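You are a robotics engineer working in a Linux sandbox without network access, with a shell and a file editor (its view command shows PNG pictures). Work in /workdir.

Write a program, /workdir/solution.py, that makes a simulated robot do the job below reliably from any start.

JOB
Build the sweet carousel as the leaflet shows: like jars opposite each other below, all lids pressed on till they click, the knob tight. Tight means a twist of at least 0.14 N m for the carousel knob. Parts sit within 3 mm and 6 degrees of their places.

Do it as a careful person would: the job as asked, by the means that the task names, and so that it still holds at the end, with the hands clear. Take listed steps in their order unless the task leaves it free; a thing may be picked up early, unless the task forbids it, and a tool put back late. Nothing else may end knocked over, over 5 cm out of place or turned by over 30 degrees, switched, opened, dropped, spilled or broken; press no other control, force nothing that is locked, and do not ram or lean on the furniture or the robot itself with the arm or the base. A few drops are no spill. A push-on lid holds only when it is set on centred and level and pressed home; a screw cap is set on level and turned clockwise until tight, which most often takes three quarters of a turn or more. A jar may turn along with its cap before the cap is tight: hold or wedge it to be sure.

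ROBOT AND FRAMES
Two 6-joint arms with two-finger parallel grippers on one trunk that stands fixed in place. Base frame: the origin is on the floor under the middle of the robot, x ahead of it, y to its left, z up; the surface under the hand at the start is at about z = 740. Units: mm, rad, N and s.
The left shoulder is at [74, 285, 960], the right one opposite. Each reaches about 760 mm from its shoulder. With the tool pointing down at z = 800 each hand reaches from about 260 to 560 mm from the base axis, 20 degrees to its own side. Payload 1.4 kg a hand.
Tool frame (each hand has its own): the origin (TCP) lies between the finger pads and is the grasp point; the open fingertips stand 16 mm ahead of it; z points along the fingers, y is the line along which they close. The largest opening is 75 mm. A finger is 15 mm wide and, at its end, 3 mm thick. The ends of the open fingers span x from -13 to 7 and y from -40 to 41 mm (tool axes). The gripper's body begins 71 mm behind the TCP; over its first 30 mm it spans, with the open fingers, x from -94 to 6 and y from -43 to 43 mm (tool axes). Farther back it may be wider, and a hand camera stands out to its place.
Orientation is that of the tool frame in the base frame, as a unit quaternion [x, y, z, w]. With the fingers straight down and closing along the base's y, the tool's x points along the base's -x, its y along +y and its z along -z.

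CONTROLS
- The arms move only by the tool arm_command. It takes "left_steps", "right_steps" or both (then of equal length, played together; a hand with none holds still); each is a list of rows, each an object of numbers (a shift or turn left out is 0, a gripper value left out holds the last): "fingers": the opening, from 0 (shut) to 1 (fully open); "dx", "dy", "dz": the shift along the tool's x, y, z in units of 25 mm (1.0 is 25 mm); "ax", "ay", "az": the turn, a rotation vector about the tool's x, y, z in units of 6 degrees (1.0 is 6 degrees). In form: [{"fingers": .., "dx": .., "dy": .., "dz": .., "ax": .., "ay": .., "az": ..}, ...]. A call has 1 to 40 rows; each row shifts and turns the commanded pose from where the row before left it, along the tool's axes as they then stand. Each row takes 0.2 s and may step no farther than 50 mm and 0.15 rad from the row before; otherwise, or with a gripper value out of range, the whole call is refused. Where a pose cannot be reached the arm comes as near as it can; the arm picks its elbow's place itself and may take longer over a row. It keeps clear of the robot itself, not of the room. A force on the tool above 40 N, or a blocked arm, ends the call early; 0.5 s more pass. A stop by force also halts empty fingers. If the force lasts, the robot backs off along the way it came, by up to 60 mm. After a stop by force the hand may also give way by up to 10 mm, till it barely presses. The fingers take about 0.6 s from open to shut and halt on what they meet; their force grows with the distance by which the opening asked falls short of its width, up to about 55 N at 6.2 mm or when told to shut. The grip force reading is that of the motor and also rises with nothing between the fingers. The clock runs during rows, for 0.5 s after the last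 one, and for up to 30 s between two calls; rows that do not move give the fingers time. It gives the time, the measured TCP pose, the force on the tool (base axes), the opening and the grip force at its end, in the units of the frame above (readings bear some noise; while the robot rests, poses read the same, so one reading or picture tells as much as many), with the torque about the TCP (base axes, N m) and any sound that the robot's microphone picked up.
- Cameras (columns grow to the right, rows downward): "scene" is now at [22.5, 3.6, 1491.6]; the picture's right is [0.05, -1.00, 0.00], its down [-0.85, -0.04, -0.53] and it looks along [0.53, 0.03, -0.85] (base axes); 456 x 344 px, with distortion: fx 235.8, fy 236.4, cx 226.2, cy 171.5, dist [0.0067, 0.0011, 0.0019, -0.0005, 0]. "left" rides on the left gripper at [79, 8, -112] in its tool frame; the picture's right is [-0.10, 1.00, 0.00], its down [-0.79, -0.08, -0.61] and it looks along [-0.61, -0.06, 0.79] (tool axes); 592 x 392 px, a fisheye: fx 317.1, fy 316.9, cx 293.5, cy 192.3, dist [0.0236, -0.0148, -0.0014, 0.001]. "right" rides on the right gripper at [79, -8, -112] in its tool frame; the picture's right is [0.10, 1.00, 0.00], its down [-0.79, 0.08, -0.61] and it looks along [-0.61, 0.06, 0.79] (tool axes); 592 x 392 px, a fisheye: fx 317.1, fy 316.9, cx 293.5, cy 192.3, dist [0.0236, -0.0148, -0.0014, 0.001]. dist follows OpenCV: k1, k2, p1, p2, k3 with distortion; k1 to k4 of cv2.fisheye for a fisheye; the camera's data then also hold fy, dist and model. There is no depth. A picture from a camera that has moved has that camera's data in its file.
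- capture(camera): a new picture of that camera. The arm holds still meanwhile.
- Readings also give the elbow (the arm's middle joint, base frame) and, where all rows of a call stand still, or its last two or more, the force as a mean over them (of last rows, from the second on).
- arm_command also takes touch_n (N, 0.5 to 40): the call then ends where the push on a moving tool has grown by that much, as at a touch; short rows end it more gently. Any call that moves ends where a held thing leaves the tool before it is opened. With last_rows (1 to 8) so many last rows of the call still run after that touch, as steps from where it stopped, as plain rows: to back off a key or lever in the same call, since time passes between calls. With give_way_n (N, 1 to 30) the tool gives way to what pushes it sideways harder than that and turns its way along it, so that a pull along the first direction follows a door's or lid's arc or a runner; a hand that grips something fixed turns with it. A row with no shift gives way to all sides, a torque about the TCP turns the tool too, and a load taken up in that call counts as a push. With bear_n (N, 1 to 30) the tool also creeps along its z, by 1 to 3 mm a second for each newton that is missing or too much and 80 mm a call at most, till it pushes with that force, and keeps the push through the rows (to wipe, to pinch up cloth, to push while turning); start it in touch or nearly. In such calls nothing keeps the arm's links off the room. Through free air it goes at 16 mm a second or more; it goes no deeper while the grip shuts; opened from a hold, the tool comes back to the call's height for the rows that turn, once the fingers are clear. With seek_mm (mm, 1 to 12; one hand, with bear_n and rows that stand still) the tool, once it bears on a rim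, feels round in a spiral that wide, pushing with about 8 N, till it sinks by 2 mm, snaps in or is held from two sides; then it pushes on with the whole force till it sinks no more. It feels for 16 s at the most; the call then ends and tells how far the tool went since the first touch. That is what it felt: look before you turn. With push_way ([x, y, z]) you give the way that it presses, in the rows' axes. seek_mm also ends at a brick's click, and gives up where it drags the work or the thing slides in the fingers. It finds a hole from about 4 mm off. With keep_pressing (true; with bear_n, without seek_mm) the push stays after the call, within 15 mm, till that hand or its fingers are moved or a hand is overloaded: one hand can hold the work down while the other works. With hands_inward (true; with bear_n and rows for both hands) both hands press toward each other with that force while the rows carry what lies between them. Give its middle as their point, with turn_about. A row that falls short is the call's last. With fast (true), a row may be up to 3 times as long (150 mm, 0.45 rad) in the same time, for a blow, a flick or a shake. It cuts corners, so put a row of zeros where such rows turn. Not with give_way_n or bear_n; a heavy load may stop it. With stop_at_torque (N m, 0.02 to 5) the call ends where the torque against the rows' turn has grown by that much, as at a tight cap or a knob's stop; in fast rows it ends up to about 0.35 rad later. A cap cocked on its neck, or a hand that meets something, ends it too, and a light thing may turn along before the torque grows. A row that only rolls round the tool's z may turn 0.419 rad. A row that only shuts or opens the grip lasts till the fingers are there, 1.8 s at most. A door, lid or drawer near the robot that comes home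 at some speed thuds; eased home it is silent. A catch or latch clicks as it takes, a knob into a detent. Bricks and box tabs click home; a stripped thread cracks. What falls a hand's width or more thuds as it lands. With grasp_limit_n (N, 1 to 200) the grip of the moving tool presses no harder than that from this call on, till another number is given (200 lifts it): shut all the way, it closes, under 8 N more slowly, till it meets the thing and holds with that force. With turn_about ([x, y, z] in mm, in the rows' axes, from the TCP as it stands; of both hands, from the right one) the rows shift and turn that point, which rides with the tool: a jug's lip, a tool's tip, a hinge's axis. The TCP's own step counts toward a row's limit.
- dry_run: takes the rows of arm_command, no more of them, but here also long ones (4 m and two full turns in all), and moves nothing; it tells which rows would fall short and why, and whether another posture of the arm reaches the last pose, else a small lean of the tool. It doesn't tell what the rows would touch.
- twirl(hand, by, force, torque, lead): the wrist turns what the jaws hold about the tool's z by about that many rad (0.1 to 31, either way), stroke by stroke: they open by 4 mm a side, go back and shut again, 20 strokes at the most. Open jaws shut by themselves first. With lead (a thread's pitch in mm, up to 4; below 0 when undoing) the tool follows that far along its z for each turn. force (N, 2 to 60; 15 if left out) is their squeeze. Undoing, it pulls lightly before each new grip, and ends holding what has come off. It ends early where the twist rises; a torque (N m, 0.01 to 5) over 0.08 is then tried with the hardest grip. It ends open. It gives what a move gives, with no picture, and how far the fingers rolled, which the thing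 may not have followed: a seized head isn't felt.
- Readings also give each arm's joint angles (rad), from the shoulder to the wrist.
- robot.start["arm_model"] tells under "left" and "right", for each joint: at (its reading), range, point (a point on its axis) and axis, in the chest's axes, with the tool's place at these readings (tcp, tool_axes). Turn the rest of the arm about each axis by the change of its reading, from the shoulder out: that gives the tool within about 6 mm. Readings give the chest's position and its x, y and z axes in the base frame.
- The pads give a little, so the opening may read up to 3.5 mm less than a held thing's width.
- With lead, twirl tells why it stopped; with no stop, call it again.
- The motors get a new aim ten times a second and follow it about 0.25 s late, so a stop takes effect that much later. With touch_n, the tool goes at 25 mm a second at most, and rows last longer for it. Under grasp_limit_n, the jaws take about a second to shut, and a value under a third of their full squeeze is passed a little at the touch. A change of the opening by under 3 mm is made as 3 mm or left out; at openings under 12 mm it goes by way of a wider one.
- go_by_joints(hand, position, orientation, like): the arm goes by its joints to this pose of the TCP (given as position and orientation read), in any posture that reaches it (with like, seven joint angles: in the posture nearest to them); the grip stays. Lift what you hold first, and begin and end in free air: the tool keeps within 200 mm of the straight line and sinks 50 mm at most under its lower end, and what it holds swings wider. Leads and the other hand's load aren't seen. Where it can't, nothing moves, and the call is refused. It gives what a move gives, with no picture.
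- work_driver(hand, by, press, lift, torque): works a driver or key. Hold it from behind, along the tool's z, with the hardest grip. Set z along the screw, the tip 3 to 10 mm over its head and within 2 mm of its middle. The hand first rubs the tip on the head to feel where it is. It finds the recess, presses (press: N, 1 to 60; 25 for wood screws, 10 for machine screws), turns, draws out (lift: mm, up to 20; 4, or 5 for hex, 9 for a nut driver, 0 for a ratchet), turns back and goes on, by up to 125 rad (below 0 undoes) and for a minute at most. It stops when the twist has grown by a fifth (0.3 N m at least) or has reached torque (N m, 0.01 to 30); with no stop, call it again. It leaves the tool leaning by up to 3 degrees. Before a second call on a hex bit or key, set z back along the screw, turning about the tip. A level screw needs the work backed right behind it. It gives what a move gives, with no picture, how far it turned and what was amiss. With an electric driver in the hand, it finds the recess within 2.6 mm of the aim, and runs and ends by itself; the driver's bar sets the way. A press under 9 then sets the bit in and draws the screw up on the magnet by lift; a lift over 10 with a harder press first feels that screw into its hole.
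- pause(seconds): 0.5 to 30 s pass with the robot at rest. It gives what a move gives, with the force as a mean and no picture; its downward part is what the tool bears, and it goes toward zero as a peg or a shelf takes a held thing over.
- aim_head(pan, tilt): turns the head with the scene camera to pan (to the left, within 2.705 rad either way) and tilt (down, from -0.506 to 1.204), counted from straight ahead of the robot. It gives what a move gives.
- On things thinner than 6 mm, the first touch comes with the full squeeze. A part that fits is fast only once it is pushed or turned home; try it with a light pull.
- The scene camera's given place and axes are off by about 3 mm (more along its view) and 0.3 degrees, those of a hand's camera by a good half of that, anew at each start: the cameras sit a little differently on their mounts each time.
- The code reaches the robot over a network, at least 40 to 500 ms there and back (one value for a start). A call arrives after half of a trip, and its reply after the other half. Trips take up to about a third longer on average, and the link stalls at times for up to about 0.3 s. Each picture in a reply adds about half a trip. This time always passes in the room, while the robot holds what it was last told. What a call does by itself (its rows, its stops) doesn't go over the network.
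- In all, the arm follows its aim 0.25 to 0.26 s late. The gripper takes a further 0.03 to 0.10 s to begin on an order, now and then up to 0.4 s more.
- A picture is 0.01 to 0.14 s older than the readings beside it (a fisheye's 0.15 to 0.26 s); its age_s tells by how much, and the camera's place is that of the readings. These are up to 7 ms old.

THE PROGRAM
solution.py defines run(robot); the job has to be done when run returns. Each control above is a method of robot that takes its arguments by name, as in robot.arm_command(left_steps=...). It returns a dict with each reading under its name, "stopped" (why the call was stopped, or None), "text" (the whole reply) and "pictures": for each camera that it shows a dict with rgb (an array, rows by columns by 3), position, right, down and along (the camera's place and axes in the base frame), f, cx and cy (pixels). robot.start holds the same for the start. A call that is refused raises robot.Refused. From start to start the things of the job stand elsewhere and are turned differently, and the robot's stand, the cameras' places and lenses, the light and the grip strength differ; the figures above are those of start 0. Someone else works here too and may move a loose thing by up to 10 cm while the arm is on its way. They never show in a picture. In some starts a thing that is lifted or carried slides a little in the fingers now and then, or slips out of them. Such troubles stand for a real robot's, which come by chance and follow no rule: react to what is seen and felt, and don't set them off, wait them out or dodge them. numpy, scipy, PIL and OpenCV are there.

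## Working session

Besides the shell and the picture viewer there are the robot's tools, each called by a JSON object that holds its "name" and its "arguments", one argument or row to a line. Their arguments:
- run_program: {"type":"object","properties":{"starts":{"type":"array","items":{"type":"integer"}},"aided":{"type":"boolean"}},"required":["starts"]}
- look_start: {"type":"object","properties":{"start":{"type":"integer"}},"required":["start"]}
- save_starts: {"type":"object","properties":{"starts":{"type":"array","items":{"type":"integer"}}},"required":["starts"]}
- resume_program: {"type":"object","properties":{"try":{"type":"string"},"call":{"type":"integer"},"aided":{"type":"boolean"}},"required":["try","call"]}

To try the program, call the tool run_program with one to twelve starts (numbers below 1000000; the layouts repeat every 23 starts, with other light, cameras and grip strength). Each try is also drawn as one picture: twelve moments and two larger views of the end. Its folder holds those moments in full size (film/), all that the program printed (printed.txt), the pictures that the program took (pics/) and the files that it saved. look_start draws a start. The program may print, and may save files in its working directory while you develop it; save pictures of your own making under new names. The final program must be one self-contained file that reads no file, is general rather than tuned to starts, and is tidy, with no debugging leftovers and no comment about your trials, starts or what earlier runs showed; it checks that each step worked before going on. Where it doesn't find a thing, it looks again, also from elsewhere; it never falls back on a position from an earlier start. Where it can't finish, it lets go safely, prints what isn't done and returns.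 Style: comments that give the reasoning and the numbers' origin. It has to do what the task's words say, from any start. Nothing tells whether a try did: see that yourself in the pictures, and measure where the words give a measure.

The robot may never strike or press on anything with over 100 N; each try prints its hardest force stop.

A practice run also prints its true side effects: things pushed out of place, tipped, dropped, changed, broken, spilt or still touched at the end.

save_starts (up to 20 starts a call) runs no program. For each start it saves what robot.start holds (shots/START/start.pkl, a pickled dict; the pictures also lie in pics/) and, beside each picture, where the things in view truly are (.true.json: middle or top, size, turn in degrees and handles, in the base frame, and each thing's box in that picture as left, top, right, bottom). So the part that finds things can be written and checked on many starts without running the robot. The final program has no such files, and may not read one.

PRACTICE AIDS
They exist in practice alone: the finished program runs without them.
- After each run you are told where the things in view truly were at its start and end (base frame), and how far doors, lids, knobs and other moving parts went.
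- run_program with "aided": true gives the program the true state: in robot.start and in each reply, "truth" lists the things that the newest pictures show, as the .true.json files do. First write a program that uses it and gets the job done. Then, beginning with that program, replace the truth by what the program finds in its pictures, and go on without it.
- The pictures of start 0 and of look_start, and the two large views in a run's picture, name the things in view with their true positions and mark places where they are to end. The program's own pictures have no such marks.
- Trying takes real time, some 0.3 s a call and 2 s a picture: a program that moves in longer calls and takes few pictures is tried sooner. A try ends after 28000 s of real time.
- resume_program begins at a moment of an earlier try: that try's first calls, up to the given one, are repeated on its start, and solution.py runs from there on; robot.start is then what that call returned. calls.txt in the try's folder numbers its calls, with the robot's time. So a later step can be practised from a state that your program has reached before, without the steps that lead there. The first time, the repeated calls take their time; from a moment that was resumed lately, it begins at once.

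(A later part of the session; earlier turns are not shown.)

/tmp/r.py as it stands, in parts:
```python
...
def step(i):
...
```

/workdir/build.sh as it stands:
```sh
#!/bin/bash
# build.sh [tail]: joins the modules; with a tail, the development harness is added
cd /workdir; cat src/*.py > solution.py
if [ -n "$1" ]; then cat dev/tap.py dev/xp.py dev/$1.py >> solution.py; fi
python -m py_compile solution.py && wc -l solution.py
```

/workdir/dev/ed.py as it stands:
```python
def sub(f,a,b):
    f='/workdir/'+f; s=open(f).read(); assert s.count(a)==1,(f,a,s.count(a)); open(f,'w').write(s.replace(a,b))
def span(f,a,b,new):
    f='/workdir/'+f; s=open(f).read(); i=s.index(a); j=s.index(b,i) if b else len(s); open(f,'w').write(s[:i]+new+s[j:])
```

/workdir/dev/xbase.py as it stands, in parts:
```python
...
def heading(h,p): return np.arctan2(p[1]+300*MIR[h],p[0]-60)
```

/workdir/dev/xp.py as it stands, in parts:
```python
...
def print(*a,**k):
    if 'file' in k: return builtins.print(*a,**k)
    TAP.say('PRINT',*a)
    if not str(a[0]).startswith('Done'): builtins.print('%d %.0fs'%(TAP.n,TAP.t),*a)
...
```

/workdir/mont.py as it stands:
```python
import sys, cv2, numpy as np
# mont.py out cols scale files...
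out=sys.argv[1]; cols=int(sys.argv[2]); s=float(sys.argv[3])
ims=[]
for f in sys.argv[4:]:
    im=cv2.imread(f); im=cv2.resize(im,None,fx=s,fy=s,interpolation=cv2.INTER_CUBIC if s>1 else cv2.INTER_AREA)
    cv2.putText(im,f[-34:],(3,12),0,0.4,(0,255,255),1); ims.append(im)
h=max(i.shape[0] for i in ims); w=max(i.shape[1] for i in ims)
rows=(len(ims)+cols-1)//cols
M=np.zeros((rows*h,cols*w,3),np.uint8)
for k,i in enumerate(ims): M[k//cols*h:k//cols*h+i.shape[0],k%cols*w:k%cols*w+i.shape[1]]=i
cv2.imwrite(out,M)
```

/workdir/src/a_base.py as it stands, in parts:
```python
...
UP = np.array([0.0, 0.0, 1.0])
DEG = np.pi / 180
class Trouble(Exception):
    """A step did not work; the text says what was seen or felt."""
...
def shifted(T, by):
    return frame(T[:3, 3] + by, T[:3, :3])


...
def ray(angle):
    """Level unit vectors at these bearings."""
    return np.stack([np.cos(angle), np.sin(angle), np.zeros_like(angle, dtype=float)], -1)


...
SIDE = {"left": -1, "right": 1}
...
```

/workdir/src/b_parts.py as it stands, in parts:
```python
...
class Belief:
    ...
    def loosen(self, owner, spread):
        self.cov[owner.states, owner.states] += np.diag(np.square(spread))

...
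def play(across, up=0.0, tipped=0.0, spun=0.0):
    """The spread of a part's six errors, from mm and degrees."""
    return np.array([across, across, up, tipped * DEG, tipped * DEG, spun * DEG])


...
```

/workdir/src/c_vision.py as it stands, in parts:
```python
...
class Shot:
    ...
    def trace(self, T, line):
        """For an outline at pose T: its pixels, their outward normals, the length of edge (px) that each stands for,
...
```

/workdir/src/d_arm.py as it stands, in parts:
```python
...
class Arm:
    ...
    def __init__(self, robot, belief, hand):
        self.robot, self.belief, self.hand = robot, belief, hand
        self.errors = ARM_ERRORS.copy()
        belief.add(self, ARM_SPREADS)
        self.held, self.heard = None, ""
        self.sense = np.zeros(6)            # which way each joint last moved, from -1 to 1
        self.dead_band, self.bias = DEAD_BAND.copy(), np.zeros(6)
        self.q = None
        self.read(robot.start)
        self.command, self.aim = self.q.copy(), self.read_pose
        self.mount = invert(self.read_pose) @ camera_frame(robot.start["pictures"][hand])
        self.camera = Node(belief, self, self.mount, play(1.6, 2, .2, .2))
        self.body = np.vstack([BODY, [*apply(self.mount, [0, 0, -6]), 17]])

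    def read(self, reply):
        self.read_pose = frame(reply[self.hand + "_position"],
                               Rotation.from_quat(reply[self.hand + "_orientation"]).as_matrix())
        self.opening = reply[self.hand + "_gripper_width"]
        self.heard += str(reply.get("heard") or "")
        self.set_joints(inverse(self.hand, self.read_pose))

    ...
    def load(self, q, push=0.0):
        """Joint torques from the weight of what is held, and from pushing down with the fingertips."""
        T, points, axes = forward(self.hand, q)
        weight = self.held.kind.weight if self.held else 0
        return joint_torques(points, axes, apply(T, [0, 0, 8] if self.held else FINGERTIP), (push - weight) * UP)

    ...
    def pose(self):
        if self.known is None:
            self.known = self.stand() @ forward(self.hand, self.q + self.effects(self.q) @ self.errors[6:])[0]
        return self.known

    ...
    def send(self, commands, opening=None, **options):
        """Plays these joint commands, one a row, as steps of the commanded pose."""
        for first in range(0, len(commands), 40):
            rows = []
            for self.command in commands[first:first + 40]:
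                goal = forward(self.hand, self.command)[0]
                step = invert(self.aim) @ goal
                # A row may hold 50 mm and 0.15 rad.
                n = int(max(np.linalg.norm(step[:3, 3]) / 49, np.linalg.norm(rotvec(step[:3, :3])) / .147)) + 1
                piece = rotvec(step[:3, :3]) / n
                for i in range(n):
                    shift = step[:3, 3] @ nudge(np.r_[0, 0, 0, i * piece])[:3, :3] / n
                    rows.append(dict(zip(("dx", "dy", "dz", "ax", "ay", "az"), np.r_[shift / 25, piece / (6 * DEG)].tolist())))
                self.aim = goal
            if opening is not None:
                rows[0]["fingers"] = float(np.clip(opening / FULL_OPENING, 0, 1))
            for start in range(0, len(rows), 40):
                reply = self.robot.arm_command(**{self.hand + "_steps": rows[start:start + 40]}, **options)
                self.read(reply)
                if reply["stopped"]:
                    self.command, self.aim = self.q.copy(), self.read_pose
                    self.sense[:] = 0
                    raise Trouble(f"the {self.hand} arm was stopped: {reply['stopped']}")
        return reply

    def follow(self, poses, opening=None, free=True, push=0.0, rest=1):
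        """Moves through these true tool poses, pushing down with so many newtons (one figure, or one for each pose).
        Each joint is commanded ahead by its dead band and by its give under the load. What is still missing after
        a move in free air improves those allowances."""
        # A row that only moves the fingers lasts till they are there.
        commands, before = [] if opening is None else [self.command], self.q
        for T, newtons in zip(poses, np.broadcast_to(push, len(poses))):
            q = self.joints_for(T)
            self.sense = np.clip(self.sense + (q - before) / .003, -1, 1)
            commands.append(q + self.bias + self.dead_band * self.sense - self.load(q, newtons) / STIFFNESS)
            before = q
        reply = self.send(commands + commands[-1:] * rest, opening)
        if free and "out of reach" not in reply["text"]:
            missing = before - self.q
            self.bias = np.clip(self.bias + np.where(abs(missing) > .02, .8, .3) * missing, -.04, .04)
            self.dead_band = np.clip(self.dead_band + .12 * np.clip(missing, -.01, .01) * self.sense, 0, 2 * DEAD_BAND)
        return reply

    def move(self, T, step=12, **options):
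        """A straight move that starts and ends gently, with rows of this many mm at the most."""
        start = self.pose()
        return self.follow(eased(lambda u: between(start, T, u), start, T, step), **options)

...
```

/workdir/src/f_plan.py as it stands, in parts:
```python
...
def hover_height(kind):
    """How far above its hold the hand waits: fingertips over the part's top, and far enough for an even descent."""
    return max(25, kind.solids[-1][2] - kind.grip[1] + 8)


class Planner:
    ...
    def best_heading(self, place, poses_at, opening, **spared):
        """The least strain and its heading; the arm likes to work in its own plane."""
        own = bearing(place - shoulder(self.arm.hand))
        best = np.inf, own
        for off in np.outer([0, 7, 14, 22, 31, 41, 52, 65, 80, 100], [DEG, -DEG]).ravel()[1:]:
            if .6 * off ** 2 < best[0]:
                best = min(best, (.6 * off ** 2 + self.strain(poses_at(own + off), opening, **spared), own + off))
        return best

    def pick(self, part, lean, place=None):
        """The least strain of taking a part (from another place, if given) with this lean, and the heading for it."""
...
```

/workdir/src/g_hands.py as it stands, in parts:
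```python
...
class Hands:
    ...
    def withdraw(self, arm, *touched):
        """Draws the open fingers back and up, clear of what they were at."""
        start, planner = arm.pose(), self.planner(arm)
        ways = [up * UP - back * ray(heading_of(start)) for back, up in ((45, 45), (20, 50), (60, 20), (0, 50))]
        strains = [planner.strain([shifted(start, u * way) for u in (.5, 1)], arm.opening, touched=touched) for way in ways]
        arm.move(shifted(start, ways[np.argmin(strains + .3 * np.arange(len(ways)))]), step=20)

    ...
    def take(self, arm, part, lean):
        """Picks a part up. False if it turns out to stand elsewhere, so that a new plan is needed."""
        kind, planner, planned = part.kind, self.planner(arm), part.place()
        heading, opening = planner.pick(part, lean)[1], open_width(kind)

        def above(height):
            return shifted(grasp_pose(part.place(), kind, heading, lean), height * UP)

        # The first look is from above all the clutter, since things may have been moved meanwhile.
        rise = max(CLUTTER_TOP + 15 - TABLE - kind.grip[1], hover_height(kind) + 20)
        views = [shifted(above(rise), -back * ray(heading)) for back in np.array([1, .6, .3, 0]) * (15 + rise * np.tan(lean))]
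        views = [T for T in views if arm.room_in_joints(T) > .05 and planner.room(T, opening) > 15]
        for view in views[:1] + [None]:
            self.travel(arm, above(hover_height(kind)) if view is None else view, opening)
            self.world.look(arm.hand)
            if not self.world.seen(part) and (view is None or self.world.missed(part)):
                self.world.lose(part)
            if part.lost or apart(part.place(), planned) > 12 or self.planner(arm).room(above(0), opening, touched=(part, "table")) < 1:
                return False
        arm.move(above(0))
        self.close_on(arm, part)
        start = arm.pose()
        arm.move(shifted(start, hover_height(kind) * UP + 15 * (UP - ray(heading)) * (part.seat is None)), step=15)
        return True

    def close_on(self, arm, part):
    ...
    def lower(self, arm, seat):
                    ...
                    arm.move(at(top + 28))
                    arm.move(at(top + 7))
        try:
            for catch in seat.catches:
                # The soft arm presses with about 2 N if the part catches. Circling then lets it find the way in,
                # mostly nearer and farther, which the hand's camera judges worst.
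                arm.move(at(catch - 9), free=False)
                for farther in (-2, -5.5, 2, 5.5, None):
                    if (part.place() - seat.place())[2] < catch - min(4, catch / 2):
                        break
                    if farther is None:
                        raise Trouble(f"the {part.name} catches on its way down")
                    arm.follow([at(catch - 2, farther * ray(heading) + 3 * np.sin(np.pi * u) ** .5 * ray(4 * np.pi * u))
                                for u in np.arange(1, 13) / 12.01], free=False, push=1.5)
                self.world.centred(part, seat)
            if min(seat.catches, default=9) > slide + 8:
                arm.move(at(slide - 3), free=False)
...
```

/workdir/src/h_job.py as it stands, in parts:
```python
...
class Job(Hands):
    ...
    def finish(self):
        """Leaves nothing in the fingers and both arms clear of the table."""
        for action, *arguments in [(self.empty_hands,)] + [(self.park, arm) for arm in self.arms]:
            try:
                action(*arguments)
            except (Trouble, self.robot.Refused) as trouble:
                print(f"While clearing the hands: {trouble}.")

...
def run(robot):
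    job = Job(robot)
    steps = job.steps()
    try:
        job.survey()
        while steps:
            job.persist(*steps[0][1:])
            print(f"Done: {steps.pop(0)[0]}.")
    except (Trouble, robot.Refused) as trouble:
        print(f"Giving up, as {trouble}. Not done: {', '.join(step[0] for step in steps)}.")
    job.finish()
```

```bash
cd /workdir; cat > /tmp/e1.py <<'E'
from ed import *
sub('src/d_arm.py','''        self.held, self.heard = None, ""
''','''        self.held, self.heard = None, ""
        self.adrift = False                 # a row fell short, so the robot's aim is no longer the one kept here
''')
sub('src/d_arm.py','''                self.read(reply)
                if reply["stopped"]:
                    self.command, self.aim = self.q.copy(), self.read_pose
                    self.sense[:] = 0
                    raise Trouble(f"the {self.hand} arm was stopped: {reply['stopped']}")
        return reply
''','''                self.read(reply)
                self.adrift |= "out of reach" in reply["text"]
                if reply["stopped"]:
                    self.stop(f"was stopped: {reply['stopped']}")
        return reply

    def stop(self, why):
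        """The arm did not get where it was sent; further rows count from where it is."""
        self.command, self.aim = self.q.copy(), self.read_pose
        self.sense[:] = 0
        raise Trouble(f"the {self.hand} arm {why}")

    def anchor(self):
        """Rows are only steps, but a move by joints sets the robot's aim outright."""
        try:
            self.read(self.robot.go_by_joints(hand=self.hand, position=self.aim[:3, 3].tolist(),
                                              orientation=Rotation.from_matrix(self.aim[:3, :3]).as_quat().tolist(),
                                              like=np.insert(self.command, 2, 0).tolist()))
        except self.robot.Refused:
            self.stop("can't reach that far")
        self.adrift = False
''')
sub('src/d_arm.py','''        if free and "out of reach" not in reply["text"]:
''','''        if free and self.adrift:
            self.anchor()
        elif free:
''')
sub('src/g_hands.py','''        arm.move(above(0))
        self.close_on(arm, part)
        start = arm.pose()
        arm.move(shifted(start, hover_height(kind) * UP + 15 * (UP - ray(heading)) * (part.seat is None)), step=15)
''','''        arm.move(above(0), free=False)
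        miss = np.linalg.norm(arm.pose()[:3, 3] - above(0)[:3, 3])
        if miss > 5:
            self.withdraw(arm, part)
            self.world.belief.loosen(part, play(8))
            raise Trouble(f"the hand stopped {miss:.0f} mm short of the {part.name}")
        self.close_on(arm, part)
        # From the table it leaves up and back; from a seat it must come straight up.
        away = hover_height(kind) * UP + (0 if part.seat else 15 * (UP - ray(heading)))
        arm.move(shifted(arm.pose(), away), step=15, free=not part.seat)
''')
sub('src/g_hands.py','catch - min(4, catch / 2)','catch - min(5, .62 * catch)')
sub('src/f_plan.py','''        """The least strain and its heading; the arm likes to work in its own plane."""
''','''        """The least strain and its heading. The arm likes to work in its own plane, and not far across the robot."""
''')
sub('src/f_plan.py','''own + off))
        return best

''','''own + off))
        return best[0] + (max(0, SIDE[self.arm.hand] * own - 50 * DEG) / (12 * DEG)) ** 2, best[1]

''')
sub('src/h_job.py','''Not done: {', '.join(step[0] for step in steps)}.")
    job.finish()''','''Not done: {', '.join(step[0] for step in steps)}.")
    finally:
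        job.finish()''')
E
PYTHONPATH=dev python /tmp/e1.py; ./build.sh t8
```

```text
2114 solution.py
```

{"name": "run_program", "arguments": {
  "starts": [1,2],
  "aided": true
}}

```text
start 1: the program ran to its end; ended at 1239 s after 503 calls; force stops 0; side effects: none; picture: runs/026_start1/film.png
truly, at the start (base frame, mm): carousel foot middle [455.0, 7.0, 850.0], turned -95.0 degrees; nylon washer middle [295.0, -109.0, 744.0], turned -68.0 degrees; large carousel tier middle [393.0, 415.0, 755.0], turned 43.0 degrees; lemon drop jar middle [468.0, -126.0, 774.0], turned -102.0 degrees; grape drop jar middle [508.0, -234.0, 774.0], turned -65.0 degrees; lemon drop jar middle [474.0, -326.0, 774.0], turned -92.0 degrees; grape drop jar middle [503.0, -420.0, 774.0], turned -88.0 degrees; small carousel tier middle [260.0, 171.0, 770.0], turned -89.0 degrees; mint drop jar middle [359.0, -117.0, 768.0], turned 169.0 degrees; mint drop jar middle [332.0, -476.0, 768.0], turned -106.0 degrees; mint drop jar middle [395.0, -242.0, 768.0], turned -63.0 degrees; spindle sleeve middle [437.0, 209.0, 777.0], turned -53.0 degrees; large jar lid middle [293.0, -211.0, 747.0], turned -4.0 degrees; large jar lid middle [277.0, 17.0, 747.0], turned 21.0 degrees; large jar lid middle [386.0, -349.0, 747.0], turned 34.0 degrees; large jar lid middle [225.0, -294.0, 747.0], turned -180.0 degrees
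truly, at the end (base frame, mm): carousel foot middle [455.0, 7.0, 850.0], turned -95.0 degrees; large carousel tier middle [456.0, 7.0, 798.0], turned 166.0 degrees; lemon drop jar middle [400.0, -26.0, 820.0], turned 172.0 degrees; grape drop jar middle [490.0, -47.0, 820.0], turned 139.0 degrees; lemon drop jar middle [510.0, 39.0, 821.0], turned 130.0 degrees; grape drop jar middle [423.0, 61.0, 820.0], turned 157.0 degrees; small carousel tier middle [260.0, 171.0, 770.0], turned -89.0 degrees; mint drop jar middle [359.0, -117.0, 768.0], turned 169.0 degrees; mint drop jar middle [332.0, -476.0, 768.0], turned -106.0 degrees; mint drop jar middle [395.0, -242.0, 768.0], turned -63.0 degrees; spindle sleeve middle [437.0, 209.0, 777.0], turned -53.0 degrees; large jar lid middle [510.0, 39.0, 854.0], turned -43.0 degrees; large jar lid middle [423.0, 61.0, 854.0], turned -13.0 degrees; large jar lid middle [400.0, -26.0, 855.0], turned 45.0 degrees; large jar lid middle [490.0, -47.0, 853.0], turned 121.0 degrees; small jar lid middle [224.0, -58.0, 747.0], turned -131.0 degrees
204 515s Trying again, as the white lid did not click at 27 N.
286 720s Trying again, as the white lid did not click at 27 N.
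363 873s Trying again, as the white lid did not click at 27 N.
402 989s Trying again, as the white lid did not click at 28 N.
435 1040s Trying again, as the white lid did not click at 28 N.
446 1058s Trying again, as the white lid did not click at 28 N.
502 1231s GIVING UP the white lid did not click at 28 N
503 1238s end

start 2: the program ran to its end; ended at 858 s after 324 calls; force stops 0; side effects: none; picture: runs/026_start2/film.png
truly, at the start (base frame, mm): carousel foot middle [398.0, 98.0, 850.0], turned -91.0 degrees; nylon washer middle [515.0, 207.0, 744.0], turned 112.0 degrees; large carousel tier middle [390.0, 435.0, 755.0], turned -87.0 degrees; lemon drop jar middle [507.0, -40.0, 774.0], turned -126.0 degrees; grape drop jar middle [448.0, -137.0, 774.0], turned -86.0 degrees; lemon drop jar middle [333.0, -33.0, 774.0], turned 157.0 degrees; grape drop jar middle [469.0, -364.0, 774.0], turned -11.0 degrees; small carousel tier middle [275.0, 268.0, 770.0], turned -90.0 degrees; mint drop jar middle [300.0, -362.0, 768.0], turned 17.0 degrees; mint drop jar middle [353.0, -131.0, 768.0], turned -177.0 degrees; mint drop jar middle [424.0, -250.0, 768.0], turned 121.0 degrees; spindle sleeve middle [426.0, 240.0, 777.0], turned -176.0 degrees; large jar lid middle [271.0, 92.0, 747.0], turned -35.0 degrees; large jar lid middle [251.0, -234.0, 747.0], turned -151.0 degrees; large jar lid middle [506.0, -275.0, 747.0], turned 57.0 degrees; large jar lid middle [332.0, -236.0, 747.0], turned -129.0 degrees
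truly, at the end (base frame, mm): carousel foot middle [398.0, 98.0, 850.0], turned -91.0 degrees; large carousel tier middle [398.0, 99.0, 798.0], turned 13.0 degrees; lemon drop jar middle [432.0, 154.0, 820.0], turned 47.0 degrees; lemon drop jar middle [365.0, 45.0, 820.0], turned -109.0 degrees; grape drop jar middle [344.0, 132.0, 820.0], turned -70.0 degrees; small carousel tier middle [397.0, 98.0, 918.0], turned -61.0 degrees; mint drop jar middle [300.0, -362.0, 768.0], turned 17.0 degrees; mint drop jar middle [353.0, -131.0, 768.0], turned -177.0 degrees; mint drop jar middle [424.0, -250.0, 768.0], turned 121.0 degrees; large jar lid middle [365.0, 45.0, 854.0], turned 125.0 degrees; large jar lid middle [344.0, 132.0, 854.0], turned -15.0 degrees; small jar lid middle [256.0, -5.0, 747.0], turned 72.0 degrees; small jar lid middle [234.0, -303.0, 747.0], turned 178.0 degrees; small jar lid middle [256.0, -140.0, 747.0], turned 9.0 degrees; carousel knob middle [190.0, 140.0, 756.0], turned 14.0 degrees
323 845s Trying again, as no arm can bring the knob to its place.
323 845s Trying again, as no arm can bring the knob to its place.
323 845s Trying again, as no arm can bring the knob to its place.
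323 845s GIVING UP no arm can bring the knob to its place
324 858s end
```

```bash
cd /workdir; cat > tr.sh <<'E'
#!/bin/bash
# tr.sh run from to : compact trace
f=$(ls -d /workdir/runs/$1*)/trace.txt
awk -v a=${2:-0} -v b=${3:-9999} '{n=substr($1,2)+0} n>=a&&n<=b' $f | grep -v LAYOUT | grep -v 'look [a-z]*  n' | sed 's/  */ /g; s/\[ /[/g; s/ \]/]/g' | cut -c1-150
E
chmod +x tr.sh; ./tr.sh 026_start1 150 365 | grep -E 'press|push|PRINT|TEXT|fitted|bring|drag'
```

```text
[150 393s] fitted lj1 [-0.3 -0.1 0.7] tilt 0.8 share 1.00 err[3.2 -0. 1.1] t0
[150 393s] PRINT Done the large jars
[150 393s] bring left wl0[280 17 740] 38 seat[395 7 847]
[170 439s] fitted wl0 [1.3 0.1 -1.] tilt 0.4 share 0.97 err[4. 0.6 -0.4] t0
[170 439s] press right 25 wl0[395 8 848]
[173 455s] fitted wl0 [0.3 0.1 -0.8] tilt 0.4 share 0.97 err[3.6 1.1 -0.5] t0
[175 460s] push 6 [-1.3 -0.2 -3.6] [-0.6 -1.7 5.]
[176 462s] TEXT heard: snap
[176 462s] push 18 [-1.9 -2.6 -4.9] [-1. 0.1 19.3]
[177 464s] push 0 [2.1 1.1 1.1] [-0.3 0.8 0.]
[179 466s] fitted wl0 [0. -0.1 -1.4] tilt 0.5 share 0.98 err[3.6 -0.2 0.9] t0
[179 466s] bring right wl3[389 -349 740] 38 seat[460 -57 848]
[192 494s] TEXT heard: snap
[194 496s] fitted wl3 [0.3 1.1 -0.9] tilt 0.4 share 0.91 err[4.4 0.1 -0.5] t0
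[194 496s] press right 25 wl3[461 -57 848]
[196 500s] fitted wl3 [0.2 0.4 -0.5] tilt 0.4 share 1.00 err[4.1 -0.2 -0.2] t0
[198 505s] push 6 [-2.4 -2.6 -3.1] [-0.4 -0.7 5.9]
[199 507s] push 18 [-1.7 -2.8 -4.2] [-0.2 -1. 17.6]
[200 509s] push 23 [-2.9 -3.3 -5.] [-1.3 -0.8 19.1]
[201 511s] push 27 [-4.8 -4.3 -7.1] [-0.1 -1.9 22.3]
[202 513s] push 0 [2.4 1.5 2.5] [2.2 2.3 -0.3]
[204 515s] fitted wl3 [0.3 0.3 -0.4] tilt 0.6 share 0.96 err[3.3 -0.3 -0.] t0
[204 515s] PRINT Trying again, as the white lid did not click at 27 N.
[204 515s] bring left wl1[297 -211 740] 38 seat[457 71 848]
[225 563s] fitted wl1 [1.1 0.2 -1.2] tilt 0.3 share 0.93 err[3.7 0.3 -0.6] t0
[225 563s] press left 20 wl1[457 71 848]
[227 568s] fitted wl1 [0.3 -0.1 -0.8] tilt 0.3 share 1.00 err[3.4 0.8 -0.3] t0
[229 572s] push 6 [-1.1 2.2 -3.5] [0.5 -0.2 5.7]
[230 574s] TEXT heard: snap
[230 574s] push 18 [-2.3 1.6 -5.4] [-0.2 0.1 18.9]
[231 576s] push 0 [2.5 -1.2 1.6] [-1.1 1.6 -1.]
[233 578s] fitted wl1 [-0.1 -0.1 -1.3] tilt 0.9 share 0.95 err[3.1 1.1 1.1] t0
[233 578s] drag lt0[458 7 783] 141
[235 590s] push 2 [-3.6 3.8 -1.] [-0.9 2.9 3.2]
[237 592s] bring left wl2[229 -294 740] 50 seat[476 68 847]
[258 639s] fitted wl2 [1.1 -1. -0.8] tilt 0.4 share 0.96 err[4.2 -0.3 -0.9] t0
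[258 639s] drag lt0[459 8 783] 70
[260 650s] push 2 [-1.5 5.9 -0.1] [-1.1 0.8 2.3]
[262 652s] press left 25 wl2[413 50 848]
[264 656s] fitted wl2 [0.1 -0.3 -0.5] tilt 0.3 share 0.93 err[3.8 0.2 -0.3] t0
[266 661s] push 6 [-3.6 2.3 -4.6] [-0.1 0.4 5.8]
[267 663s] TEXT heard: snap
[267 663s] push 18 [-3.1 2. -4.4] [-0.4 0. 19.5]
[268 664s] push 0 [2.4 -1.1 2.] [-1.1 -0.2 0.4]
[270 666s] fitted wl2 [-0.2 -0.1 -1.4] tilt 0.8 share 0.98 err[3.3 1.2 1.] t0
[270 666s] drag lt0[459 7 783] 97
[273 689s] push 2 [-3.9 1.6 -0.5] [-2.8 -0.7 2.9]
[275 691s] press left 25 wl3[426 62 847]
[278 706s] fitted wl3 [0.1 0.2 -0.7] tilt 0.6 share 0.96 err[3.4 0.6 -0.5] t0
[280 711s] push 6 [-1.4 0.7 -2.4] [-1.8 0.6 6.9]
[281 713s] push 18 [-3.5 1.1 -3.5] [-1.7 1.7 18.1]
[282 715s] push 23 [-4.8 0.8 -4.6] [-4.3 4.8 20.7]
[283 717s] push 27 [-6.9 1.9 -6.6] [-1.5 2.7 21.2]
[284 718s] push 0 [0.5 -1.4 1.2] [0.7 -0.9 -0.3]
[286 720s] fitted wl3 [-0.1 0.4 -0.6] tilt 0.8 share 0.93 err[3. 0.3 -0.1] t0
[286 720s] PRINT Trying again, as the white lid did not click at 27 N.
[286 720s] bring left wl3[426 61 848] 38 seat[426 61 848]
[309 754s] fitted wl3 [-0.6 1.3 -1.1] tilt 0.5 share 0.93 err[4.4 0.2 -0.8] t0
[309 754s] drag lt0[458 8 783] 21
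[311 762s] push 2 [0.4 -1. 1.8] [-0.3 1.2 1.6]
[313 764s] drag lt0[459 7 783] 20
[315 772s] push 2 [0.4 -1.2 1.3] [-1.6 1.4 3.4]
[317 774s] drag lt0[459 7 783] 20
[319 780s] push 2 [-0.1 -1.6 1.3] [-2.3 1.7 2.8]
[321 782s] drag lt0[460 7 783] 20
[323 789s] push 2 [-0.2 -1.2 1.4] [-0.2 1.8 2.9]
[325 791s] drag lt0[459 7 783] 20
[327 798s] push 2 [0.4 -2.1 1.] [-1.4 2.9 3.2]
[329 800s] drag lt0[459 7 783] 20
[331 807s] push 2 [0.3 -2.2 0.9] [-1.8 1.8 3.4]
[333 809s] drag lt0[459 7 783] 19
[335 816s] push 2 [0.5 -2.3 1.1] [-1.4 1.6 2.2]
[337 818s] drag lt0[460 7 783] 19
[339 825s] push 2 [0.3 -1.6 1.] [-0.6 1.8 3.9]
[341 827s] drag lt0[459 7 783] 19
[343 834s] push 2 [0.8 -2.4 0.8] [0.1 1.7 2.9]
[345 836s] drag lt0[459 7 783] 18
[347 843s] push 2 [0.2 -2.8 0.8] [-0.5 2.3 2.7]
[349 845s] drag lt0[459 7 783] 18
[351 852s] push 2 [-0. -2.5 0.7] [-1.1 1.5 2.9]
[353 854s] press left 25 wl3[422 58 847]
[355 859s] fitted wl3 [-0. 0.2 -0.6] tilt 0.3 share 0.93 err[3. 0.8 -0.4] t0
[357 863s] push 6 [-1.2 0.1 -2.4] [-0.9 2.4 8.1]
[358 865s] push 18 [-2.2 0.6 -2.5] [-1.7 2.7 19.5]
[359 867s] push 23 [-5.5 2.5 -5.1] [-1.1 1.3 19.1]
[360 869s] push 27 [-8.4 3.4 -7.4] [-4. 3.5 22.4]
[361 871s] push 0 [3.2 -3.2 4.9] [-2.5 2.4 -0.3]
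[363 873s] fitted wl3 [0.2 0.4 -0.6] tilt 0.4 share 0.96 err[3.1 1. -0.2] t0
[363 873s] PRINT Trying again, as the white lid did not click at 27 N.
[363 873s] drag lt0[459 7 783] 17
[365 881s] push 2 [0.4 -1.4 1.4] [0.8 -0.5 1.7]
```

```bash
cd /workdir; ./tr.sh 026_start2 140 330 | grep -E 'press|push|PRINT|TEXT|bring|drag|hand_on|wiggle'
```

```text
[142 399s] drag lt0[402 98 784] -126
[146 432s] push 2 [4. -1.8 0.8] [1.3 0.5 1.5]
[148 434s] bring right gj1[471 -366 740] 44 seat[414 35 788]
[167 476s] PRINT Done the large jars
[167 476s] bring right wl3[508 -277 740] 38 seat[413 34 848]
[187 520s] press right 25 wl3[414 34 848]
[191 530s] push 6 [-0.9 -2.1 -4.1] [-0.8 -2. 5.]
[192 532s] TEXT heard: snap
[192 532s] push 18 [-1.3 -1.7 -4.8] [1. -0.3 19.2]
[193 534s] push 0 [1.9 2.2 0.7] [-0.9 -0.3 -0.4]
[195 536s] bring right wl2[334 -237 740] 38 seat[339 84 848]
[210 573s] wiggle [-1.8 -1.4 -4.9]
[213 577s] press left 30 wl2[338 82 847]
[218 599s] push 6 [-1. 0.9 -2.9] [1.5 -0.6 6.8]
[219 601s] TEXT heard: snap
[219 601s] push 18 [-1.7 2.5 -4.9] [-0.2 -0.3 18.5]
[220 603s] push 0 [2.5 -2.4 2.2] [0.5 -0.3 -1.1]
[222 605s] bring left wl0[399 293 740] 44 seat[386 159 848]
[238 638s] press left 30 wl0[386 159 848]
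[242 648s] push 6 [-2.4 2.5 -3.7] [-3.6 1.1 5.4]
[243 650s] TEXT heard: snap
[243 650s] push 18 [-1.8 3.4 -4.4] [-0.3 0.9 19.5]
[244 652s] push 0 [2.5 -0.7 0.5] [-2.9 0.7 1.4]
[246 654s] drag lt0[401 97 784] -142
[248 669s] push 2 [-4.4 2.3 -0.7] [-2.9 -0.2 2.9]
[250 671s] bring right wl1[253 -235 740] 44 seat[432 42 848]
[267 720s] drag lt0[401 97 783] -71
[269 732s] push 2 [1. -6.8 0.1] [-0.8 -2.2 4.]
[270 733s] TEXT right hand out of reach, approached as far as the arm can: row 2 (row 2: the arm would meet the robot's body; short by 7.0 mm and 0.0 
[272 734s] press right 25 wl1[368 43 847]
[276 743s] push 6 [-2.7 -4.4 -3.7] [-0.5 -1.4 5.2]
[277 745s] TEXT heard: snap
[277 745s] push 18 [-1.2 -3.1 -4.6] [-1.7 -0.9 18.3]
[278 747s] push 0 [0.1 1.6 0.4] [1.5 1. 0.6]
[280 749s] PRINT Done the white lids
[280 749s] bring left ss0[429 239 740] 50 seat[401 97 813]
[300 800s] PRINT Done the sleeve
[300 800s] bring left st0[279 268 740] 32 seat[401 97 888]
[323 845s] PRINT Done the small tier
[323 845s] PRINT Trying again, as no arm can bring the knob to its place.
[323 845s] PRINT Trying again, as no arm can bring the knob to its place.
[323 845s] PRINT Trying again, as no arm can bring the knob to its place.
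[323 845s] PRINT GIVING UP no arm can bring the knob to its place
[324 858s] PRINT end
```

```bash
cd /workdir; grep LAYOUT runs/026_start2/trace.txt | grep -o "('knob[^)]*)"; python - <<'E'
import pickle,numpy as np
LAY=pickle.load(open('/workdir/dev/layouts.pkl','rb'))
for k in range(23):
    L=sorted(LAY[k],key=lambda e:e[1][0]); print(k,len(L),[(n,int(c[0]),int(c[1])) for n,c in L if c[0]<245])
L=pickle.load(open('runs/026_start1/log.pkl','rb'))
for i in range(188,194):
    n,k,r=L[i]; print(i,n,r.get('right_position'),r.get('right_force'),r.get('right_gripper_width'),r.get('heard'),len(k.get('right_steps',[])))
E
./tr.sh 026_start1 186 194; python mont.py v/a.png 2 0.6 runs/026_start1/o313.jpg runs/026_start2/o003.jpg
```

```text
('knob', [193.0, 138.0])
0 20 []
1 20 [('white lid', 225, -294), ('blue lid', 227, -54)]
2 23 [('knob', 191, 145), ('blue lid', 235, -305)]
3 21 [('sleeve', -61, -34)]
4 23 [('white lid', 239, -146)]
5 22 []
6 20 []
7 25 [('knob', 233, -11)]
8 21 [('white lid', 235, -35)]
9 20 []
10 21 [('white lid', 222, 29)]
11 22 [('large tier', 101, 752), ('small tier', 190, 510), ('blue lid', 215, 349)]
12 22 []
13 21 []
14 21 []
15 21 []
16 21 []
17 21 []
18 19 []
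19 21 []
20 21 []
21 20 [('mint jar', 240, -87), ('white lid', 242, 10)]
22 22 [('sleeve', -19, -28)]
188 capture None None None None 0
189 arm_command [450.6, -62.4, 881.0] [1.0, 0.4, 0.8] 42.9 None 5
190 capture None None None None 0
191 arm_command [453.1, -64.5, 864.3] [1.8, 0.6, 2.1] 42.9 None 4
192 arm_command [451.8, -65.0, 862.5] [0.8, 1.5, -0.1] 58.0 snap 2
193 arm_command [426.6, -101.7, 908.3] [1.8, 0.9, -0.3] 58.0 None 6
[188 488s] look right wl3:0.8/1 n 9
[188 488s] inspect [2.4 -0.3 40.1] sd 0.66 tilt 0.5 err[3.4 0.3 0.5] t1 err[4.1 0.5 1.] t0
[190 491s] look right wl3:0.8/0 n 8
[190 491s] inspect [0.1 0.3 16.] sd 0.52 tilt 0.6 err[4.1 0.8 0.5] t1 err[4.1 0.4 1.] t0
[191 493s] in [0.9 -1.1 -0.7]
[191 493s] lower [0.3 0. -0.7] hd 22 q3 1.85
[192 494s] TEXT heard: snap
[194 496s] fitted wl3 [0.3 1.1 -0.9] tilt 0.4 share 0.91 err[4.4 0.1 -0.5] t0
[194 496s] press right 25 wl3[461 -57 848]
```

View /workdir/v/a.png

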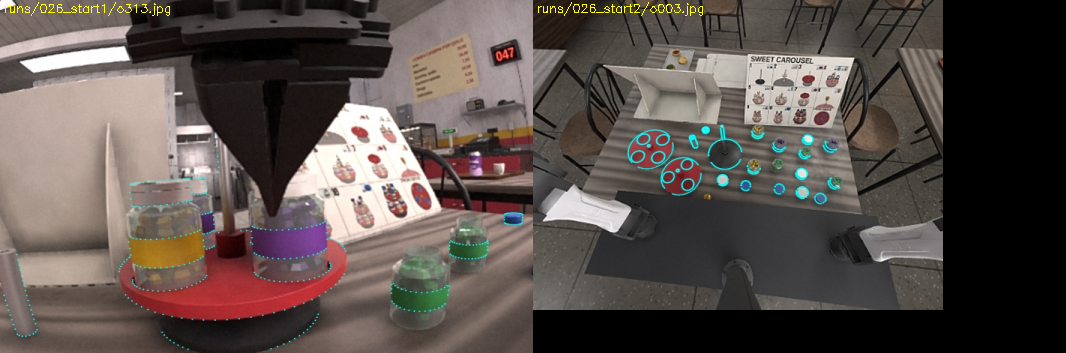

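```bash
cd /workdir; ./tr.sh 026_start1 286 310; ls runs/026_start1/o29* runs/026_start1/o30*|xargs -n1 basename|tr '\n' ' '; python - <<'E'
import pickle,numpy as np
L=pickle.load(open('runs/026_start1/log.pkl','rb'))
for i in (190,194,204,286,296,298,300,309,363):
    n,k,r=L[i]
    if r.get('truth'): print(i,[(t['name'][:9],t['centre'],t['tilt'],t['yaw']) for t in r['truth'] if t['centre'][2]>810 and 'foot' not in t['name']])
E
```

```text
[286 720s] spin lt0 1
[286 720s] fitted wl3 [-0.1 0.4 -0.6] tilt 0.8 share 0.93 err[3. 0.3 -0.1] t0
[286 720s] PRINT Trying again, as the white lid did not click at 27 N.
[286 720s] bring left wl3[426 61 848] 38 seat[426 61 848]
[288 724s] look left kk0:0.6/0 n 16
[295 735s] look left lt0:0.6/1 wl3:0.8/0 gj0:0.5/2 lj0:0.0/0 lj1:0.0/0 mj1:0.5/6 n 11
[296 735s] spin lt0 2
[296 735s] look scene lj1:0.0/0 n 15
[296 735s] inspect [-3.7 3.4 29.4] sd 18.56 tilt 2.0 err[3.7 1.3 -0.7] t2 
[298 737s] spin lt0 0
[298 737s] look left wl3:0.8/0 lj1:0.0/0 n 13
[299 737s] spin lt0 2
[299 737s] inspect [-5.3 4.1 7.4] sd 1.31 tilt 2.0 err[4.1 0.1 0.5] t2 err[8.8 -4.5 -7.3] t2
[306 750s] in [0.1 0.1 -0.5]
[306 750s] lower [0. 0. -0.5] hd 0 q3 2.06
[309 754s] fitted wl3 [-0.6 1.3 -1.1] tilt 0.5 share 0.93 err[4.4 0.2 -0.8] t0
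[309 754s] drag lt0[458 8 783] 21
o290.jpg o295.jpg o296.jpg o298.jpg o299.jpg o309.jpg 190 [('lemon dro', [456.0, -57.0, 820.0], 0, -131.0), ('grape dro', [519.0, 7.0, 821.0], 0, -165.0), ('lemon dro', [456.0, 70.0, 820.0], 0, -171.0), ('grape dro', [392.0, 7.0, 820.0], 0, -144.0), ('large jar', [392.0, 7.0, 853.0], 0, 45.0), ('large jar', [456.0, -57.0, 871.0], 1, 103.0)]
194 [('lemon dro', [457.0, -56.0, 820.0], 0, -131.0), ('grape dro', [519.0, 7.0, 820.0], 0, -165.0), ('lemon dro', [456.0, 70.0, 820.0], 0, -171.0), ('grape dro', [392.0, 7.0, 820.0], 0, -144.0), ('large jar', [392.0, 7.0, 854.0], 0, 45.0), ('large jar', [457.0, -56.0, 855.0], 0, 103.0)]
204 [('lemon dro', [457.0, -56.0, 820.0], 0, -129.0), ('grape dro', [518.0, 9.0, 820.0], 0, -164.0), ('lemon dro', [454.0, 70.0, 821.0], 0, -170.0), ('grape dro', [391.0, 6.0, 820.0], 0, -143.0), ('large jar', [391.0, 6.0, 853.0], 0, 47.0), ('large jar', [458.0, -56.0, 855.0], 0, 104.0)]
286 [('lemon dro', [423.0, 60.0, 820.0], 0, 79.0), ('grape dro', [402.0, -26.0, 820.0], 0, 45.0), ('lemon dro', [488.0, -48.0, 821.0], 0, 40.0), ('grape dro', [510.0, 39.0, 820.0], 0, 67.0), ('large jar', [488.0, -48.0, 854.0], 0, -134.0), ('large jar', [510.0, 39.0, 854.0], 0, -104.0), ('large jar', [423.0, 60.0, 855.0], 0, -47.0), ('large jar', [402.0, -26.0, 854.0], 0, 27.0)]
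296 [('lemon dro', [416.0, 65.0, 850.0], 2, 79.0), ('grape dro', [403.0, -28.0, 821.0], 2, 47.0), ('lemon dro', [489.0, -48.0, 818.0], 2, 41.0), ('grape dro', [509.0, 40.0, 821.0], 2, 68.0), ('large jar', [489.0, -49.0, 851.0], 2, -132.0), ('large jar', [510.0, 39.0, 854.0], 2, -102.0), ('large jar', [417.0, 63.0, 885.0], 2, -47.0), ('large jar', [403.0, -29.0, 854.0], 2, 29.0)]
298 [('lemon dro', [415.0, 65.0, 829.0], 2, 79.0), ('grape dro', [402.0, -28.0, 821.0], 1, 47.0), ('lemon dro', [488.0, -47.0, 819.0], 1, 41.0), ('grape dro', [509.0, 40.0, 821.0], 1, 68.0), ('large jar', [489.0, -48.0, 852.0], 1, -132.0), ('large jar', [510.0, 40.0, 854.0], 1, -102.0), ('large jar', [415.0, 64.0, 863.0], 2, -48.0), ('large jar', [403.0, -28.0, 854.0], 1, 29.0)]
300 [('lemon dro', [420.0, 60.0, 855.0], 0, 79.0), ('grape dro', [403.0, -28.0, 821.0], 2, 47.0), ('lemon dro', [489.0, -48.0, 818.0], 2, 41.0), ('grape dro', [509.0, 40.0, 821.0], 2, 68.0), ('large jar', [489.0, -49.0, 852.0], 2, -132.0), ('large jar', [510.0, 39.0, 854.0], 2, -102.0), ('large jar', [420.0, 60.0, 889.0], 0, -47.0), ('large jar', [403.0, -29.0, 854.0], 2, 29.0)]
309 [('lemon dro', [420.0, 60.0, 820.0], 0, 79.0), ('grape dro', [402.0, -27.0, 820.0], 0, 47.0), ('lemon dro', [488.0, -47.0, 820.0], 0, 41.0), ('grape dro', [509.0, 41.0, 820.0], 0, 68.0), ('large jar', [488.0, -47.0, 853.0], 0, -132.0), ('large jar', [509.0, 41.0, 854.0], 0, -102.0), ('large jar', [420.0, 59.0, 855.0], 0, -47.0), ('large jar', [402.0, -27.0, 853.0], 0, 29.0)]
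363 [('lemon dro', [418.0, 57.0, 820.0], 0, 83.0), ('grape dro', [406.0, -32.0, 820.0], 0, 51.0), ('lemon dro', [493.0, -45.0, 821.0], 0, 45.0), ('grape dro', [507.0, 44.0, 820.0], 0, 72.0), ('large jar', [493.0, -45.0, 854.0], 0, -128.0), ('large jar', [507.0, 44.0, 854.0], 0, -98.0), ('large jar', [418.0, 56.0, 855.0], 0, -44.0), ('large jar', [406.0, -31.0, 853.0], 0, 33.0)]
```

```bash
cd /workdir; ls dev; grep -l dry_run dev/*.py; cat dev/t9.py | head -40; python - <<'E'
import pickle
d=pickle.load(open('/workdir/runs/022_start1/dry.pkl','rb'))
for e in d[:2]+d[100:102]: print([x for x in e if isinstance(x,str)][-1][:400])
E
```

```text
an1.py
an2.py
an3.py
an4.py
an5.py
an6.py
an7.py
ba.py
ed.py
kinfit.py
lay.py
layouts.pkl
mock.py
replay.py
replay0.py
t1.py
t10.py
t2.py
t3.py
t4.py
t5.py
t6.py
t7.py
t8.py
t9.py
t_servo.py
tap.py
vis0.py
x1.py
x2.py
x3.py
xbase.py
xp.py
def main(robot):
    J=TAP.job=Job(robot); J.survey(); checkpoint(J,'0'); w=J.world
    E=np.array([min((p.place()[:2]-t['centre'][:2] for p in w.named(NAME[t['name']])),key=np.linalg.norm,default=(99,99)) for t in robot.start['truth']])
    print(len(w.parts),np.median(E,0),np.abs(E-np.median(E,0)).max(1),[(p.name,p.place()[:2].round()) for p in w.parts if p.name in('blue lid','knob')])
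    best=(-99,)
    for arm in J.arms:
        pl=J.planner(arm); pl.blobs,pl.owners=pl.but(('table',)),[o for o in pl.owners if o!='table']
        for p in grid(w.middle,500,30):
            if cv2.pointPolygonTest(J.area,tuple(p[:2]),False)<0: continue
            hd=bearing(p-shoulder(arm.hand)); Ts=[fingertip_pose(p+h*UP,hd,l*DEG) for l,h in((62,5),(72,30))]
            if min(map(arm.room_in_joints,Ts))>.1 and cv2.pointPolygonTest(J.area,tuple((p-170*ray(hd))[:2]),False)>0: best=max(best,(min(pl.room(T,20) for T in Ts),arm.hand,tuple(p),hd))
    print(best); _,hand,p,hd=best; arm=w.arms[hand]; p=np.array(p)
    for l in (62,72):
        c=133*np.cos(l*DEG)-76*np.sin(l*DEG); at=lambda h:fingertip_pose(p+(h-c)*UP,hd,l*DEG)
        J.travel(arm,at(70),20); arm.move(at(35)); w.look(hand)
        for h in (24,18,13,8,3):
            arm.move(at(h),free=False); T=arm.pose(); TAP.say(l,h,'lens z %.1f'%(arm.camera.place()[2]-TABLE),'tip %.1f'%(apply(T,FINGERTIP)[2]-TABLE),'lean %.1f'%(180-tilt(T)/DEG))
        w.look(hand); TAP.say('lens z %.1f'%(arm.camera.place()[2]-TABLE))
        arm.move(at(70))
    other=[a for a in J.arms if a is not arm][0]
    T=fingertip_pose(np.r_[380,-60*SIDE[hand]-40,1040],np.pi/2*SIDE[hand]*.5,50*DEG); J.travel(arm,T,75); w.look('scene')
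    pickle.dump((arm.pose(),w.scene.pose(),arm.balls(arm.pose(),75)),open('pose.pkl','wb'))
left hand would fall short: row 31, 32, 33, 34, 35, 36, 37, 38 (row 31: the arm would meet the robot's body; short by 7.0 mm and 0.0 rad; no clear posture reaches the last pose from here; it does with the tool turned by [-0.192, 0.471, -0.105] rad about the base axes)
right hand would fall short: row 23, 24, 25, 26, 27, 28, 29, 30, 31, 32, 33, 34, 35, 36, 37, 38 (row 23: the arm would meet the robot's body; short by 5.0 mm and 0.0 rad; no clear posture reaches the last pose from here)
every row is in reach
every row is in reach
```

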